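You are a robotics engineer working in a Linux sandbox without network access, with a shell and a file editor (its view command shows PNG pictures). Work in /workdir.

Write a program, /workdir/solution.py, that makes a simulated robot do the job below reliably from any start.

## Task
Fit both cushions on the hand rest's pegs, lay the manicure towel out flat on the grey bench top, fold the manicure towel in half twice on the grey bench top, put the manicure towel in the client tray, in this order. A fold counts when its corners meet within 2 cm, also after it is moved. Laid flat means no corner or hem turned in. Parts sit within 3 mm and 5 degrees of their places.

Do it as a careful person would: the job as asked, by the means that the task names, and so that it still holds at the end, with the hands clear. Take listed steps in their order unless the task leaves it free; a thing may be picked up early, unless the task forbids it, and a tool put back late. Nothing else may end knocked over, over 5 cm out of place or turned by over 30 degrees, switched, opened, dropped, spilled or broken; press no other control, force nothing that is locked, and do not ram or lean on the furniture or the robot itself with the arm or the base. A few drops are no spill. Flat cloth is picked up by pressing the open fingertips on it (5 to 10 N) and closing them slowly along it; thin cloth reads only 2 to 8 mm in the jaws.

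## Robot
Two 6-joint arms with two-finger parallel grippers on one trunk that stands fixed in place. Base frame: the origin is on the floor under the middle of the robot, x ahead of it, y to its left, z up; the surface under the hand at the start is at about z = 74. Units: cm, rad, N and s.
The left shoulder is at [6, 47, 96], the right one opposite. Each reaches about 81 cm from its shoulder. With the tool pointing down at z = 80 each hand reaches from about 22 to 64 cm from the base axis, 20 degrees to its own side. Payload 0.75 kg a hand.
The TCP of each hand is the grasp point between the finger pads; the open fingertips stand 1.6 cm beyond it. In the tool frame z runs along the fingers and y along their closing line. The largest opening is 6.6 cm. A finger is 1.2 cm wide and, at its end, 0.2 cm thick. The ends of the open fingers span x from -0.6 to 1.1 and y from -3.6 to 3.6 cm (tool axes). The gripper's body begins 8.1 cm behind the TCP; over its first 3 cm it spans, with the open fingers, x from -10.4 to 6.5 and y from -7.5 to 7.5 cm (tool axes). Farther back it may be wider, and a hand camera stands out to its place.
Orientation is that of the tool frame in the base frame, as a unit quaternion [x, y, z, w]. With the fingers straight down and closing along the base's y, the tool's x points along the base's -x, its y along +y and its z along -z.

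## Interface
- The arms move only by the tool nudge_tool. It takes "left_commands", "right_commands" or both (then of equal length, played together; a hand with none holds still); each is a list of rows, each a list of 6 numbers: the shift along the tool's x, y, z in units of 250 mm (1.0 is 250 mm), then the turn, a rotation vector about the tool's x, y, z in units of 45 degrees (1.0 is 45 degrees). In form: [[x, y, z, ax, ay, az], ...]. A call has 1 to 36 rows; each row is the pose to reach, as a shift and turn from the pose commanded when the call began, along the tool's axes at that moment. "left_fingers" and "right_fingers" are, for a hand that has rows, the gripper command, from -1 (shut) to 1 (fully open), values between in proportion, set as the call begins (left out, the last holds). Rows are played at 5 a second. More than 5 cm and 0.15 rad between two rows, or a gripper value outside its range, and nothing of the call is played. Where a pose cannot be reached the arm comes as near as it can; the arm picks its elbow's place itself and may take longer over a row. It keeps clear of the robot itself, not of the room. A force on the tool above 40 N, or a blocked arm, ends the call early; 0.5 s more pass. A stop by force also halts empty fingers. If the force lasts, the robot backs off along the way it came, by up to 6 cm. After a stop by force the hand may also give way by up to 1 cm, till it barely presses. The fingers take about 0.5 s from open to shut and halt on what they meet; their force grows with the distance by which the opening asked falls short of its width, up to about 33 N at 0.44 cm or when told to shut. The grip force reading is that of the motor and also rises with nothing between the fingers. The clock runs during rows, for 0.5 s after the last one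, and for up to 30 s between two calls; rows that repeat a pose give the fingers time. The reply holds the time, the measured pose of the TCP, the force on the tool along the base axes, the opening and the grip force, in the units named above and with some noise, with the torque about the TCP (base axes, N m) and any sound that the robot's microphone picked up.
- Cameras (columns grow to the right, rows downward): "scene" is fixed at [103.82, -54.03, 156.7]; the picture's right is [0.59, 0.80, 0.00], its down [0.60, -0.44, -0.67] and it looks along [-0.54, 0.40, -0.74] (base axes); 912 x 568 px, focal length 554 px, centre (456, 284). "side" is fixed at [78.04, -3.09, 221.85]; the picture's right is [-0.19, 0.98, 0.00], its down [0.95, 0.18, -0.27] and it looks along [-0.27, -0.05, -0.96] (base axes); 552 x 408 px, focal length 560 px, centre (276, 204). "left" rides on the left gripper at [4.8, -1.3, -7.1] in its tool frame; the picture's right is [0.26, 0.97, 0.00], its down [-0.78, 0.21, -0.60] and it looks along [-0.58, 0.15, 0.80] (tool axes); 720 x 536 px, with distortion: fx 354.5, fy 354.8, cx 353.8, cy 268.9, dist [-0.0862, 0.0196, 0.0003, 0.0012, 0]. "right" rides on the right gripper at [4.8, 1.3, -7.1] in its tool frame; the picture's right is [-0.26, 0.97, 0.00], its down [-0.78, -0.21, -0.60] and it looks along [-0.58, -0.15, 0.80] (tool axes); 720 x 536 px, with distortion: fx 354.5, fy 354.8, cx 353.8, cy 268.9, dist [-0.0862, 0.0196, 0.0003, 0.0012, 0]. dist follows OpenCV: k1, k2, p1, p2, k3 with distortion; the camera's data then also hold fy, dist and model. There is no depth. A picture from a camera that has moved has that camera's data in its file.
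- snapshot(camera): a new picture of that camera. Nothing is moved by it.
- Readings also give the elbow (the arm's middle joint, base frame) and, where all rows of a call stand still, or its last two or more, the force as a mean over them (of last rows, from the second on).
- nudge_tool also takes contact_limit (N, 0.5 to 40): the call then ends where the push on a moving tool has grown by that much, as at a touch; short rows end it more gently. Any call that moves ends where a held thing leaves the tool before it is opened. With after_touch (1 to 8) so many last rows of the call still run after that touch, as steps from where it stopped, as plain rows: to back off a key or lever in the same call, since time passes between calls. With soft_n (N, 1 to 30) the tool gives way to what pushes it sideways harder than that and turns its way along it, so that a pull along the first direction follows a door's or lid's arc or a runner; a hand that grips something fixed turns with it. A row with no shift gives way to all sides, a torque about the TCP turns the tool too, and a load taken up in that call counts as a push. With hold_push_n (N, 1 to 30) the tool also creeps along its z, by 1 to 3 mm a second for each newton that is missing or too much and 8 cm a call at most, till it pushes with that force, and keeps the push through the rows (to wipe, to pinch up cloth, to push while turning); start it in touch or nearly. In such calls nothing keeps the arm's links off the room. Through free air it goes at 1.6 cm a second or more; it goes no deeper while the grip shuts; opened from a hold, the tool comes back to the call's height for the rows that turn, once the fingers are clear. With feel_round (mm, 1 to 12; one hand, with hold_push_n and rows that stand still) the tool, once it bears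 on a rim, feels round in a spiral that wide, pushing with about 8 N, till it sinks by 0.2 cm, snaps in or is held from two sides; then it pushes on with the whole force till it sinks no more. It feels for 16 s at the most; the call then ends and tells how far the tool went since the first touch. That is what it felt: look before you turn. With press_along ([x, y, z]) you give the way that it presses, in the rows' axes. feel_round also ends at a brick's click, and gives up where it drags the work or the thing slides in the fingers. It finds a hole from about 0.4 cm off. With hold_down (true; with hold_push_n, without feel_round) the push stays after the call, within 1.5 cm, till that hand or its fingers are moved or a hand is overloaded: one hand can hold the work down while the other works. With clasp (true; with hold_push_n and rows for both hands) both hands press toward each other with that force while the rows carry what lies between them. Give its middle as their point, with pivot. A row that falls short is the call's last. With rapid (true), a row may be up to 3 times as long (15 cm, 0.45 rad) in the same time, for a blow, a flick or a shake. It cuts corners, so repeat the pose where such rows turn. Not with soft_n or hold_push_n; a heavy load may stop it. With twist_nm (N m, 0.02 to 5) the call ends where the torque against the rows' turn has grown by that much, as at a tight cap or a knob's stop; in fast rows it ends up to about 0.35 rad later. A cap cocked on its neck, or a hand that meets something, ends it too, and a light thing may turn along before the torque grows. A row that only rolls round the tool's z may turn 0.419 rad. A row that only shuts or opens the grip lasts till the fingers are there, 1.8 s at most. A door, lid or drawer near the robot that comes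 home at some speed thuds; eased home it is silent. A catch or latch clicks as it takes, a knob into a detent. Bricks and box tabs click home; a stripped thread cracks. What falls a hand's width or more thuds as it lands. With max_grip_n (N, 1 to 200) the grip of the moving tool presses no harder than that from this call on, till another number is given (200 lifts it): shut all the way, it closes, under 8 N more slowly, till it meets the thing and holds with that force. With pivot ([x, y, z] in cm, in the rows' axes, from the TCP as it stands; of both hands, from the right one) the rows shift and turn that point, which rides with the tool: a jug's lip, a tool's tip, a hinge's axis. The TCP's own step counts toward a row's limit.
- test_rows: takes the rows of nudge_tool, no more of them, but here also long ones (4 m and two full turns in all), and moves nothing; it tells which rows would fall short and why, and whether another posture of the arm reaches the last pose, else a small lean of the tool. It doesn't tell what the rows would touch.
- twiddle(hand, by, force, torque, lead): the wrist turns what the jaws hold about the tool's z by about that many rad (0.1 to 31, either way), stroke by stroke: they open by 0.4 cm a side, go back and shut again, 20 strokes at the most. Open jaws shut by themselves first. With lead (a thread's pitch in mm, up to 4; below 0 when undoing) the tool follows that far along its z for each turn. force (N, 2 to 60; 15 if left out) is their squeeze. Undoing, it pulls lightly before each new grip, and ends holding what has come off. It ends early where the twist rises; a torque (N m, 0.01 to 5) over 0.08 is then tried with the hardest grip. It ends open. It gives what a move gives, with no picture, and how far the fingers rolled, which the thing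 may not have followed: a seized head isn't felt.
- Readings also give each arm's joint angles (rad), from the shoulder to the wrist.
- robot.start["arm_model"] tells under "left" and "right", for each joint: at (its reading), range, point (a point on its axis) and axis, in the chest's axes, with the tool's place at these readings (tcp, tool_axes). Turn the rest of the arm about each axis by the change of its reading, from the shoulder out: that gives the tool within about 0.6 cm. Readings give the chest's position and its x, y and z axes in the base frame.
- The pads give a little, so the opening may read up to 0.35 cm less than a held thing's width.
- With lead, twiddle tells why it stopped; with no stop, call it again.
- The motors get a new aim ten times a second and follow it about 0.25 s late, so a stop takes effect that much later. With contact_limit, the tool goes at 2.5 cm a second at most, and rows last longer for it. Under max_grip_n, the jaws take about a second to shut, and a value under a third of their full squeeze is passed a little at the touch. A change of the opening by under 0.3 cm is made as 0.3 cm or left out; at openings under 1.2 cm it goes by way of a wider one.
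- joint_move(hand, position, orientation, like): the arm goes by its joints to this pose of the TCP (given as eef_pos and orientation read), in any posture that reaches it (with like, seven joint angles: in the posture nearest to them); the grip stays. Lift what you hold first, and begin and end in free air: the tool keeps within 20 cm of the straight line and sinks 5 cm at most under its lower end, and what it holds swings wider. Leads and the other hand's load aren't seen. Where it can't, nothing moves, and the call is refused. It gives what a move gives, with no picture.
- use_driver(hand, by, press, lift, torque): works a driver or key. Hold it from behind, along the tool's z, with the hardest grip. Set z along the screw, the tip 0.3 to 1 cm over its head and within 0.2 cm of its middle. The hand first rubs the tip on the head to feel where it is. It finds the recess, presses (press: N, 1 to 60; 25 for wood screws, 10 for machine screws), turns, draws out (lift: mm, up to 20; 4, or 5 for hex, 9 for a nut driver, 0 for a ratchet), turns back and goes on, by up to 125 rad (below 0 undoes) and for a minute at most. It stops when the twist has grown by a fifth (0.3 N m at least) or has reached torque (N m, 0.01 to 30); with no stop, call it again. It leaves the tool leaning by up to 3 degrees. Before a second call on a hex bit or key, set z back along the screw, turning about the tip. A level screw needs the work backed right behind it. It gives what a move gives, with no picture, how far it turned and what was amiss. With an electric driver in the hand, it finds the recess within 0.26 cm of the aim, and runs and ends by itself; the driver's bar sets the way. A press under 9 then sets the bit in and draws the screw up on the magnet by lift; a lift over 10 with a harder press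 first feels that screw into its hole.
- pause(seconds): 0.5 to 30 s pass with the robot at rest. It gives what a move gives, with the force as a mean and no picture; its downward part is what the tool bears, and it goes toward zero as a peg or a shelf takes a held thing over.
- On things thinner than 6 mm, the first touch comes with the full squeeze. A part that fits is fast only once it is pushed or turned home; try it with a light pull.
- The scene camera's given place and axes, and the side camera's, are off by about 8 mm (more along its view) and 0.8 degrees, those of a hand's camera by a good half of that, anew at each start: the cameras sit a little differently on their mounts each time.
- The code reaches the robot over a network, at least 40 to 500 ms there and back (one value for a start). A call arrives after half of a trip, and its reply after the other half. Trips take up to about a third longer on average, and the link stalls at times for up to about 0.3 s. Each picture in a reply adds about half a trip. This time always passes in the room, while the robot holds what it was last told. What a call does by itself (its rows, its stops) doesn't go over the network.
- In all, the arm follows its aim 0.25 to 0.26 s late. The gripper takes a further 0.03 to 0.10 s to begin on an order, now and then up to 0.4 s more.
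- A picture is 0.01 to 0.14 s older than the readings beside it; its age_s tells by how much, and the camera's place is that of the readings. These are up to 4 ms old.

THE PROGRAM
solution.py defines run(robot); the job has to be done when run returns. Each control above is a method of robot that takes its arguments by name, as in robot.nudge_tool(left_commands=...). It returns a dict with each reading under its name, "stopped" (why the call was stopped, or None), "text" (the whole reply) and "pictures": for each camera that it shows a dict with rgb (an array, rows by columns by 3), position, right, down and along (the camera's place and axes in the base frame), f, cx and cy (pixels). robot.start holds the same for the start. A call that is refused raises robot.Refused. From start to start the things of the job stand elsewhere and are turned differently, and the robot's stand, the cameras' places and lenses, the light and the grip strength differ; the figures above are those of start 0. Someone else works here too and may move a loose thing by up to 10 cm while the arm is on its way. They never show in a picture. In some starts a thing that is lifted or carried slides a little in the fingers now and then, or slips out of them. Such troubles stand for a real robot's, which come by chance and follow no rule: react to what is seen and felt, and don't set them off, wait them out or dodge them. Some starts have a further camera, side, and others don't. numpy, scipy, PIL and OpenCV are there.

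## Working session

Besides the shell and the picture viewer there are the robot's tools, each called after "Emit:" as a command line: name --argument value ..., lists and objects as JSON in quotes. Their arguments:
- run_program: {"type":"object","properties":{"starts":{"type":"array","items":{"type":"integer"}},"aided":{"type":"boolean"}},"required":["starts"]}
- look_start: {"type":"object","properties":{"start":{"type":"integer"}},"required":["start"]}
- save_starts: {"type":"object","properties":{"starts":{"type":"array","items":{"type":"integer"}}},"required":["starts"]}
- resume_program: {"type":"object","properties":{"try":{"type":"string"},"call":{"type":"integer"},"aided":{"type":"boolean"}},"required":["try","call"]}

Start 0 reads:
time: 0.0
left_eef_pos: [33.23, 12.18, 98.24]
left_orientation: [0.001, 1.0, 0.005, -0.003]
left_wrist_force: [-0.1, 0.1, -0.8]
left_ft_torque: [-0.02, 0.02, 0.03]
left_opening: 6.59
left_finger_force: 0.0
left_joint angles: [0.908, 0.309, 0.0, 1.414, 0.0, 1.431, 0.904]
left_elbow: [15.1, 35.31, 122.8]
right_eef_pos: [36.45, -20.36, 101.17]
right_orientation: [-0.001, 1.0, -0.003, -0.004]
right_wrist_force: [0.5, 0.2, -1.3]
right_ft_torque: [-0.03, 0.02, 0.03]
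right_opening: 6.59
right_finger_force: 0.0
right_joint angles: [0.717, 0.168, 0.0, 1.518, 0.003, 1.466, 0.716]
right_elbow: [14.19, -39.9, 124.6]
chest position: [0.0, -0.01, 96.0]
chest axes: [[1.0, 0.0, 0.0], [0.0, 1.0, 0.0], [0.0, 0.0, 1.0]]
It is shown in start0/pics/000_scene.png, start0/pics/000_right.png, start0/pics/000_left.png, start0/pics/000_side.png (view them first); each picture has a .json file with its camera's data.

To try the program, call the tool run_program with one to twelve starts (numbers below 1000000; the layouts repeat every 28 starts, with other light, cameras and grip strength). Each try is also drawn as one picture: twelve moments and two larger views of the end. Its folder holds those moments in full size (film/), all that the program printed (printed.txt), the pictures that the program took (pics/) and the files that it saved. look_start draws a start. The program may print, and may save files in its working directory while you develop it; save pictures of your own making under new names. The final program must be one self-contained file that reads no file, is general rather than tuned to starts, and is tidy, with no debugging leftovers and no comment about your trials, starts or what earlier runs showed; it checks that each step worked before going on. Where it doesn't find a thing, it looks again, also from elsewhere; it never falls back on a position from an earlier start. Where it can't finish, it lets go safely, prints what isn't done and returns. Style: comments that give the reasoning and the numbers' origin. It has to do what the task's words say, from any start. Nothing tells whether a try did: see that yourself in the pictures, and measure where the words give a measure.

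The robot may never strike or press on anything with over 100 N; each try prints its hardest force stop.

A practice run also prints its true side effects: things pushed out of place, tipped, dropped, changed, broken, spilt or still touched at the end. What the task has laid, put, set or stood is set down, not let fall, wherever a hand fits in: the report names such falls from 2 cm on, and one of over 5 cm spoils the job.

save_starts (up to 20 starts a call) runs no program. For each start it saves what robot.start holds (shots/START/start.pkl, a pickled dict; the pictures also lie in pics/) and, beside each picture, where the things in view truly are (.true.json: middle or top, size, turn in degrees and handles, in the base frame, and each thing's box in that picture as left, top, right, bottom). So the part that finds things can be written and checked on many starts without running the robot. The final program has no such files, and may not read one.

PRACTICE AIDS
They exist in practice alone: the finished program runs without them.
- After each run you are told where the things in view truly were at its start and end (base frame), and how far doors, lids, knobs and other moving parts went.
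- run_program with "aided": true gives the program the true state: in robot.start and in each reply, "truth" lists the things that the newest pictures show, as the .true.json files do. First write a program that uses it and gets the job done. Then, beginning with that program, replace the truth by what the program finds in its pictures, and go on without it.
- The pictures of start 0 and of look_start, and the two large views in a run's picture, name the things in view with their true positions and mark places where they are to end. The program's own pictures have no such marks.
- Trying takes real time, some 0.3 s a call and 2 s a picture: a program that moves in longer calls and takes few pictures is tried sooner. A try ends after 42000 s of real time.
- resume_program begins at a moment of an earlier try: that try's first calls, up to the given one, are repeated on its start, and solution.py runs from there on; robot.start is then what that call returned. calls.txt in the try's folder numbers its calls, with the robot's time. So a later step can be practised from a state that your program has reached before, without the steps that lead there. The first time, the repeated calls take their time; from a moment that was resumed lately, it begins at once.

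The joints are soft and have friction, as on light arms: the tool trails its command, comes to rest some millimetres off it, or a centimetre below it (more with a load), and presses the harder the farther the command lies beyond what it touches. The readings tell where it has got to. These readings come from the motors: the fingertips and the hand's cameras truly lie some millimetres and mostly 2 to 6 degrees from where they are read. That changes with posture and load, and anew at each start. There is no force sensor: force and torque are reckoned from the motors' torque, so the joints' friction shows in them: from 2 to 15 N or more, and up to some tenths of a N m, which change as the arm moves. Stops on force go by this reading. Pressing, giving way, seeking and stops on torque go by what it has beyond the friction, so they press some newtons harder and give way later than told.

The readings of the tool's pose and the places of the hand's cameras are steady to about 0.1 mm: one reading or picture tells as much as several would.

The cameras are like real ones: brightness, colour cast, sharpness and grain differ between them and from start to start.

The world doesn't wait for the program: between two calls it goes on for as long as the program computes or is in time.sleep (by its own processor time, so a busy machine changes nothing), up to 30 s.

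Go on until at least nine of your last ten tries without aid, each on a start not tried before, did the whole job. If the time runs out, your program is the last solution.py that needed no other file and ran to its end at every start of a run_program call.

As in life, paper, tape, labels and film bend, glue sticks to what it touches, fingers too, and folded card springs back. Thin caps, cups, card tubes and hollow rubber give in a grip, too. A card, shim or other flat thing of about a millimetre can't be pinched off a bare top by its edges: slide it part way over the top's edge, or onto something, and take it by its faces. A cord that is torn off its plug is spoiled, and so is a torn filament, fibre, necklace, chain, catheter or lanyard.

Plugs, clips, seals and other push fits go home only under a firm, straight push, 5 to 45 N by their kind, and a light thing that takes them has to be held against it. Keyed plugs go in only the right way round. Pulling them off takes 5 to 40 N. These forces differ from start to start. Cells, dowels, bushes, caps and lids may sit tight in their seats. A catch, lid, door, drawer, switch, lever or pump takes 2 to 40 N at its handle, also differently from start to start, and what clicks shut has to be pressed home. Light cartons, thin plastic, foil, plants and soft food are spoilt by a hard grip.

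```bash
cd /workdir; ls -laR . | head -50; cat start0/pics/*.json; nproc; free -g; python3 -c "import numpy, scipy, cv2, PIL; print(numpy.__version__, scipy.__version__, cv2.__version__)"; python3 --version
```

```text
.:
total 16
drwxr-xr-x  4 agent agent 4096 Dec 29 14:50 .
drwxr-xr-x 22 root  root  4096 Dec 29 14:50 ..
drwxr-xr-x  2 agent agent 4096 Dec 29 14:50 pics
drwxr-xr-x  3 agent agent 4096 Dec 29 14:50 start0

./pics:
total 8
drwxr-xr-x 2 agent agent 4096 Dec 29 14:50 .
drwxr-xr-x 4 agent agent 4096 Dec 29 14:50 ..

./start0:
total 12
drwxr-xr-x 3 agent agent 4096 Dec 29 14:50 .
drwxr-xr-x 4 agent agent 4096 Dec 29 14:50 ..
drwxr-xr-x 2 agent agent 4096 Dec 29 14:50 pics

./start0/pics:
total 1912
drwxr-xr-x 2 agent agent   4096 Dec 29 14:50 .
drwxr-xr-x 3 agent agent   4096 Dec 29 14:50 ..
-rw-r--r-- 1 agent agent    274 Jan  1  1970 000_left.json
-rw-r--r-- 1 agent agent 398415 Jan  1  1970 000_left.png
-rw-r--r-- 1 agent agent    274 Jan  1  1970 000_right.json
-rw-r--r-- 1 agent agent 484424 Jan  1  1970 000_right.png
-rw-r--r-- 1 agent agent    196 Jan  1  1970 000_scene.json
-rw-r--r-- 1 agent agent 744321 Jan  1  1970 000_scene.png
-rw-r--r-- 1 agent agent    195 Jan  1  1970 000_side.json
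-rw-r--r-- 1 agent agent 296656 Jan  1  1970 000_side.png
{"position": [28.51, 10.88, 105.42], "right": [-0.2549, 0.9669, 0.0114], "down": [0.7809, 0.1988, 0.5922], "along": [0.5704, 0.1599, -0.8057], "f": 354.5, "cx": 353.8, "cy": 268.9, "fy": 354.8, "dist": [-0.0862, 0.0196, 0.0003, 0.0012, 0], "model": "radial", "age_s": 0.043}{"position": [31.71, -19.09, 108.3], "right": [0.2547, 0.9669, -0.0077], "down": [0.7819, -0.2012, 0.59], "along": [0.5689, -0.1563, -0.8074], "f": 354.5, "cx": 353.8, "cy": 268.9, "fy": 354.8, "dist": [-0.0862, 0.0196, 0.0003, 0.0012, 0], "model": "radial", "age_s": 0.048}{"position": [103.82, -54.03, 156.7], "right": [0.5941, 0.8044, 0.0], "down": [0.5951, -0.4396, -0.6728], "along": [-0.5412, 0.3998, -0.7398], "f": 554.2, "cx": 456.0, "cy": 284.0, "age_s": 0.044}{"position": [78.04, -3.09, 221.85], "right": [-0.1857, 0.9826, 0.0], "down": [0.946, 0.1788, -0.2703], "along": [-0.2656, -0.0502, -0.9628], "f": 560.5, "cx": 276.0, "cy": 204.0, "age_s": 0.026}2
               total        used        free      shared  buff/cache   available
Mem:               3           0           3           0           0           3
Swap:              0           0           0
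2.3.5 1.16.1 4.12.0
Python 3.13.15
```

View /workdir/start0/pics/000_scene.png

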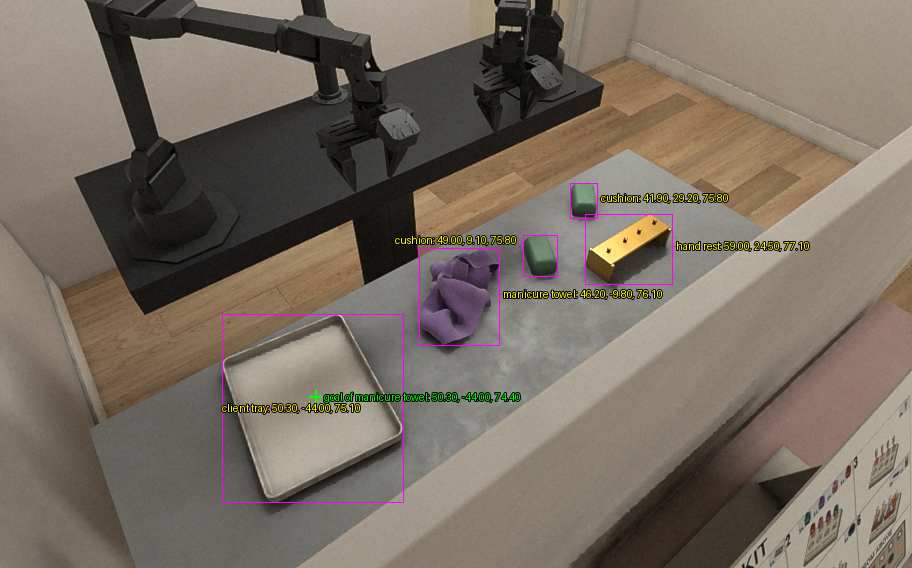

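View /workdir/start0/pics/000_right.png

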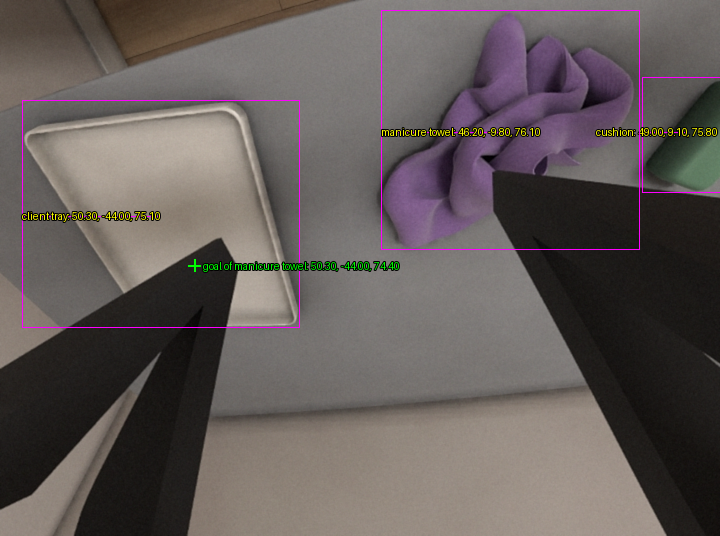

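View /workdir/start0/pics/000_left.png

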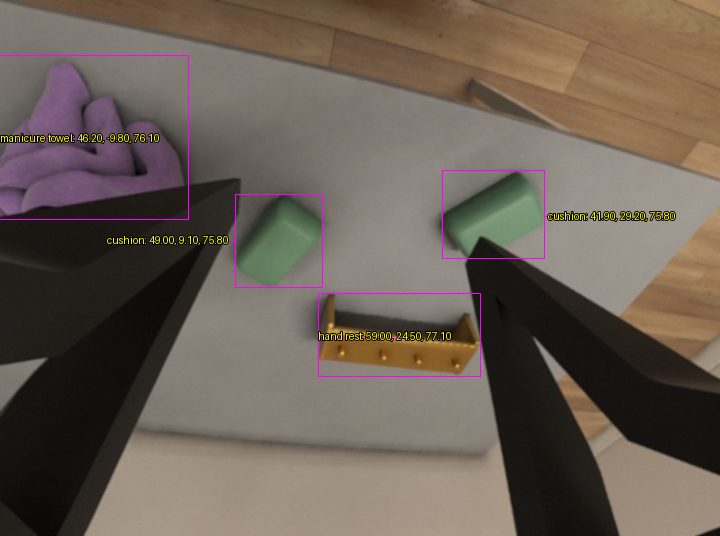

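View /workdir/start0/pics/000_side.png

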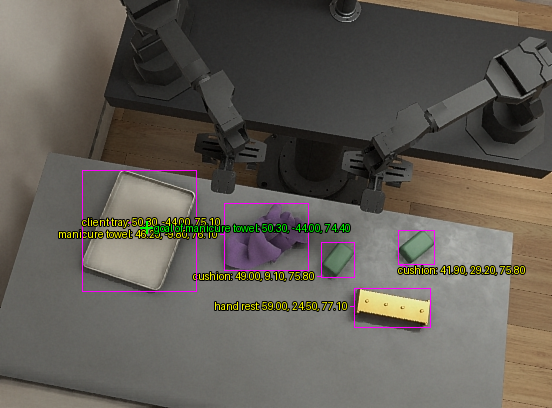

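Emit:
save_starts --starts '[0,1,2,3,4,5,6,7,8,9,10,11,12,13,14,15,16,17,18,19]'

```text
shots/0: start.pkl, pics/000_scene.true.json, pics/000_right.true.json, pics/000_left.true.json, pics/000_side.true.json
shots/1: start.pkl, pics/000_scene.true.json, pics/000_right.true.json, pics/000_left.true.json, pics/000_side.true.json
shots/2: start.pkl, pics/000_scene.true.json, pics/000_right.true.json, pics/000_left.true.json, pics/000_side.true.json
shots/3: start.pkl, pics/000_scene.true.json, pics/000_right.true.json, pics/000_left.true.json, pics/000_side.true.json
shots/4: start.pkl, pics/000_scene.true.json, pics/000_right.true.json, pics/000_left.true.json, pics/000_side.true.json
shots/5: start.pkl, pics/000_scene.true.json, pics/000_right.true.json, pics/000_left.true.json, pics/000_side.true.json
shots/6: start.pkl, pics/000_scene.true.json, pics/000_right.true.json, pics/000_left.true.json, pics/000_side.true.json
shots/7: start.pkl, pics/000_scene.true.json, pics/000_right.true.json, pics/000_left.true.json, pics/000_side.true.json
shots/8: start.pkl, pics/000_scene.true.json, pics/000_right.true.json, pics/000_left.true.json, pics/000_side.true.json
shots/9: start.pkl, pics/000_scene.true.json, pics/000_right.true.json, pics/000_left.true.json, pics/000_side.true.json
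shots/10: start.pkl, pics/000_scene.true.json, pics/000_right.true.json, pics/000_left.true.json, pics/000_side.true.json
shots/11: start.pkl, pics/000_scene.true.json, pics/000_right.true.json, pics/000_left.true.json, pics/000_side.true.json
shots/12: start.pkl, pics/000_scene.true.json, pics/000_right.true.json, pics/000_left.true.json, pics/000_side.true.json
shots/13: start.pkl, pics/000_scene.true.json, pics/000_right.true.json, pics/000_left.true.json, pics/000_side.true.json
shots/14: start.pkl, pics/000_scene.true.json, pics/000_right.true.json, pics/000_left.true.json, pics/000_side.true.json
shots/15: start.pkl, pics/000_scene.true.json, pics/000_right.true.json, pics/000_left.true.json, pics/000_side.true.json
shots/16: start.pkl, pics/000_scene.true.json, pics/000_right.true.json, pics/000_left.true.json, pics/000_side.true.json
shots/17: start.pkl, pics/000_scene.true.json, pics/000_right.true.json, pics/000_left.true.json, pics/000_side.true.json
shots/18: start.pkl, pics/000_scene.true.json, pics/000_right.true.json, pics/000_left.true.json, pics/000_side.true.json
shots/19: start.pkl, pics/000_scene.true.json, pics/000_right.true.json, pics/000_left.true.json, pics/000_side.true.json
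```

```bash
cd /workdir; ls -R shots/1; cat shots/0/pics/000_scene.true.json; echo; python3 -c "
import pickle
d=pickle.load(open('shots/0/start.pkl','rb'))
for k,v in d.items():
    if k=='pictures':
        for c,p in v.items():
            print(c,{a:(b if a!='rgb' else b.shape) for a,b in p.items()})
    else: print(k,':',v)
"
```

```text
shots/1:
pics
start.pkl

shots/1/pics:
000_left.json
000_left.png
000_left.true.json
000_right.json
000_right.png
000_right.true.json
000_scene.json
000_scene.png
000_scene.true.json
000_side.json
000_side.png
000_side.true.json
{"time_s": 0.0, "things": [{"name": "cushion", "centre": [41.9, 29.2, 75.8], "size": [8.6, 5.2, 3.6], "yaw": 138.0, "tilt": 0, "foot_top_z": [74.0, 77.6], "box": [570, 183, 597, 218]}, {"name": "cushion", "centre": [49.0, 9.1, 75.8], "size": [8.6, 5.2, 3.6], "yaw": -28.0, "tilt": 0, "foot_top_z": [74.0, 77.6], "box": [523, 235, 557, 276]}, {"name": "manicure towel", "centre": [46.2, -9.8, 76.1], "corners": [[36.1, -8.7, 74.1], [50.0, -21.0, 75.4], [55.9, -17.2, 75.4], [46.3, 0.5, 75.4]], "top_z": 82.4, "own_corners": [[46.4, -2.0, 74.1], [36.1, -8.7, 74.1], [50.8, -13.9, 74.4], [48.3, -3.2, 77.5]], "lies_open": 0.23, "box": [419, 248, 499, 345]}, {"name": "grey bench top", "top": [63.0, -10.0, 74.0], "size": [128.0, 58.0], "yaw": -90.0}, {"name": "tray", "top": [50.3, -44.0, 74.4], "size": [21.4, 27.4], "yaw": -98.0}, {"name": "hand rest", "centre": [59.0, 24.5, 77.1], "size": [18.0, 6.4, 6.2], "yaw": -90.0, "tilt": 0, "foot_top_z": [74.0, 80.2], "box": [585, 214, 672, 284]}, {"name": "client tray", "centre": [50.3, -44.0, 75.1], "size": [22.0, 28.0, 2.2], "yaw": -98.0, "tilt": 0, "foot_top_z": [74.0, 76.2], "box": [222, 314, 403, 502]}]}
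stopped : None
text : time: 0.0
left_eef_pos: [33.23, 12.18, 98.24]
left_orientation: [0.001, 1.0, 0.005, -0.003]
left_wrist_force: [-0.1, 0.1, -0.8]
left_ft_torque: [-0.02, 0.02, 0.03]
left_opening: 6.59
left_finger_force: 0.0
left_joint angles: [0.908, 0.309, 0.0, 1.414, 0.0, 1.431, 0.904]
left_elbow: [15.1, 35.31, 122.8]
right_eef_pos: [36.45, -20.36, 101.17]
right_orientation: [-0.001, 1.0, -0.003, -0.004]
right_wrist_force: [0.5, 0.2, -1.3]
right_ft_torque: [-0.03, 0.02, 0.03]
right_opening: 6.59
right_finger_force: 0.0
right_joint angles: [0.717, 0.168, 0.0, 1.518, 0.003, 1.466, 0.716]
right_elbow: [14.19, -39.9, 124.6]
chest position: [0.0, -0.01, 96.0]
chest axes: [[1.0, 0.0, 0.0], [0.0, 1.0, 0.0], [0.0, 0.0, 1.0]]
time : 0.0
left_eef_pos : [33.23, 12.18, 98.24]
left_orientation : [0.001, 1.0, 0.005, -0.003]
left_wrist_force : [-0.1, 0.1, -0.8]
left_ft_torque : [-0.02, 0.02, 0.03]
left_opening : 6.59
left_finger_force : 0.0
left_joint angles : [0.908, 0.309, 0.0, 1.414, 0.0, 1.431, 0.904]
left_elbow : [15.1, 35.31, 122.8]
right_eef_pos : [36.45, -20.36, 101.17]
right_orientation : [-0.001, 1.0, -0.003, -0.004]
right_wrist_force : [0.5, 0.2, -1.3]
right_ft_torque : [-0.03, 0.02, 0.03]
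right_opening : 6.59
right_finger_force : 0.0
right_joint angles : [0.717, 0.168, 0.0, 1.518, 0.003, 1.466, 0.716]
right_elbow : [14.19, -39.9, 124.6]
chest position : [0.0, -0.01, 96.0]
chest axes : [[1.0, 0.0, 0.0], [0.0, 1.0, 0.0], [0.0, 0.0, 1.0]]
scene {'position': array([103.82, -54.03, 156.7 ]), 'right': array([0.5941, 0.8044, 0.    ]), 'down': array([ 0.5951, -0.4396, -0.6728]), 'along': array([-0.5412,  0.3998, -0.7398]), 'f': 554.2, 'cx': 456.0, 'cy': 284.0, 'age_s': 0.044, 'rgb': (568, 912, 3)}
right {'position': array([ 31.71, -19.09, 108.3 ]), 'right': array([ 0.2547,  0.9669, -0.0077]), 'down': array([ 0.7819, -0.2012,  0.59  ]), 'along': array([ 0.5689, -0.1563, -0.8074]), 'f': 354.5, 'cx': 353.8, 'cy': 268.9, 'fy': 354.8, 'dist': array([-0.0862,  0.0196,  0.0003,  0.0012,  0.    ]), 'model': 'radial', 'age_s': 0.048, 'rgb': (536, 720, 3)}
left {'position': array([ 28.51,  10.88, 105.42]), 'right': array([-0.2549,  0.9669,  0.0114]), 'down': array([0.7809, 0.1988, 0.5922]), 'along': array([ 0.5704,  0.1599, -0.8057]), 'f': 354.5, 'cx': 353.8, 'cy': 268.9, 'fy': 354.8, 'dist': array([-0.0862,  0.0196,  0.0003,  0.0012,  0.    ]), 'model': 'radial', 'age_s': 0.043, 'rgb': (536, 720, 3)}
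side {'position': array([ 78.04,  -3.09, 221.85]), 'right': array([-0.1857,  0.9826,  0.    ]), 'down': array([ 0.946 ,  0.1788, -0.2703]), 'along': array([-0.2656, -0.0502, -0.9628]), 'f': 560.5, 'cx': 276.0, 'cy': 204.0, 'age_s': 0.026, 'rgb': (408, 552, 3)}
arm_model : {'left': {'at': [0.90687, 0.3098, 0.0, 1.41372, 0.00035, 1.43117, 0.9046], 'range': [[-3.05433, 3.05433], [-1.81514, 1.22173], [0.0, 0.0], [0.03491, 3.10669], [-3.05433, 3.05433], [-1.8326, 2.19911], [-3.05433, 3.05433]], 'point': [[6.0, 47.0, -4.8], [6.0, 47.0, 0.0], [6.0, 47.0, 0.0], [15.13, 35.33, 26.76], [27.31, 19.76, 23.71], [33.4, 11.98, 22.19], [33.31, 12.08, 11.72]], 'axis': [[0.0, 0.0, -1.0], [0.7876, 0.6162, 0.0], [0.0, 0.0, 0.0], [0.7876, 0.6162, 0.0], [-0.609, 0.7784, 0.1521], [0.7876, 0.6162, -0.0003], [0.0083, -0.0101, 0.9999]], 'slides': [False, False, False, False, False, False, False], 'tcp': [33.24, 12.18, 2.22], 'tool_axes': [[-1.0, 0.0014, 0.0075], [0.0015, 0.9999, 0.0101], [-0.0075, 0.0101, -0.9999]]}, 'right': {'at': [0.71733, 0.16738, 0.0, 1.51861, 0.00314, 1.4666, 0.71506], 'range': [[-3.05433, 3.05433], [-1.81514, 1.22173], [0.0, 0.0], [0.03491, 3.10669], [-3.05433, 3.05433], [-1.8326, 2.19911], [-3.05433, 3.05433]], 'point': [[6.0, -47.0, -4.81], [6.0, -47.0, 0.0], [6.0, -47.0, 0.0], [14.19, -39.86, 28.59], [29.16, -26.8, 26.29], [36.65, -20.27, 25.14], [36.54, -20.32, 14.67]], 'axis': [[0.0, 0.0, 1.0], [-0.6573, 0.7536, 0.0], [0.0, 0.0, 0.0], [-0.6573, 0.7536, 0.0], [0.7486, 0.653, -0.1148], [-0.6571, 0.7538, 0.0031], [-0.0102, -0.0048, -0.9999]], 'slides': [False, False, False, False, False, False, False], 'tcp': [36.45, -20.36, 5.17], 'tool_axes': [[-1.0, -0.0011, 0.0094], [-0.0011, 1.0, -0.0047], [-0.0094, -0.0048, -0.9999]]}}
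```

Emit:
save_starts --starts '[20,21,22,23,24,25,26,27,28,29,30,31,32,33,34,35,36,37,38,39]'

```text
shots/20: start.pkl, pics/000_scene.true.json, pics/000_right.true.json, pics/000_left.true.json, pics/000_side.true.json
shots/21: start.pkl, pics/000_scene.true.json, pics/000_right.true.json, pics/000_left.true.json, pics/000_side.true.json
shots/22: start.pkl, pics/000_scene.true.json, pics/000_right.true.json, pics/000_left.true.json, pics/000_side.true.json
shots/23: start.pkl, pics/000_scene.true.json, pics/000_right.true.json, pics/000_left.true.json, pics/000_side.true.json
shots/24: start.pkl, pics/000_scene.true.json, pics/000_right.true.json, pics/000_left.true.json, pics/000_side.true.json
shots/25: start.pkl, pics/000_scene.true.json, pics/000_right.true.json, pics/000_left.true.json, pics/000_side.true.json
shots/26: start.pkl, pics/000_scene.true.json, pics/000_right.true.json, pics/000_left.true.json, pics/000_side.true.json
shots/27: start.pkl, pics/000_scene.true.json, pics/000_right.true.json, pics/000_left.true.json, pics/000_side.true.json
shots/28: start.pkl, pics/000_scene.true.json, pics/000_right.true.json, pics/000_left.true.json, pics/000_side.true.json
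shots/29: start.pkl, pics/000_scene.true.json, pics/000_right.true.json, pics/000_left.true.json, pics/000_side.true.json
shots/30: start.pkl, pics/000_scene.true.json, pics/000_right.true.json, pics/000_left.true.json, pics/000_side.true.json
shots/31: start.pkl, pics/000_scene.true.json, pics/000_right.true.json, pics/000_left.true.json, pics/000_side.true.json
shots/32: start.pkl, pics/000_scene.true.json, pics/000_right.true.json, pics/000_left.true.json, pics/000_side.true.json
shots/33: start.pkl, pics/000_scene.true.json, pics/000_right.true.json, pics/000_left.true.json, pics/000_side.true.json
shots/34: start.pkl, pics/000_scene.true.json, pics/000_right.true.json, pics/000_left.true.json, pics/000_side.true.json
shots/35: start.pkl, pics/000_scene.true.json, pics/000_right.true.json, pics/000_left.true.json, pics/000_side.true.json
shots/36: start.pkl, pics/000_scene.true.json, pics/000_right.true.json, pics/000_left.true.json, pics/000_side.true.json
shots/37: start.pkl, pics/000_scene.true.json, pics/000_right.true.json, pics/000_left.true.json, pics/000_side.true.json
shots/38: start.pkl, pics/000_scene.true.json, pics/000_right.true.json, pics/000_left.true.json, pics/000_side.true.json
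shots/39: start.pkl, pics/000_scene.true.json, pics/000_right.true.json, pics/000_left.true.json, pics/000_side.true.json
```

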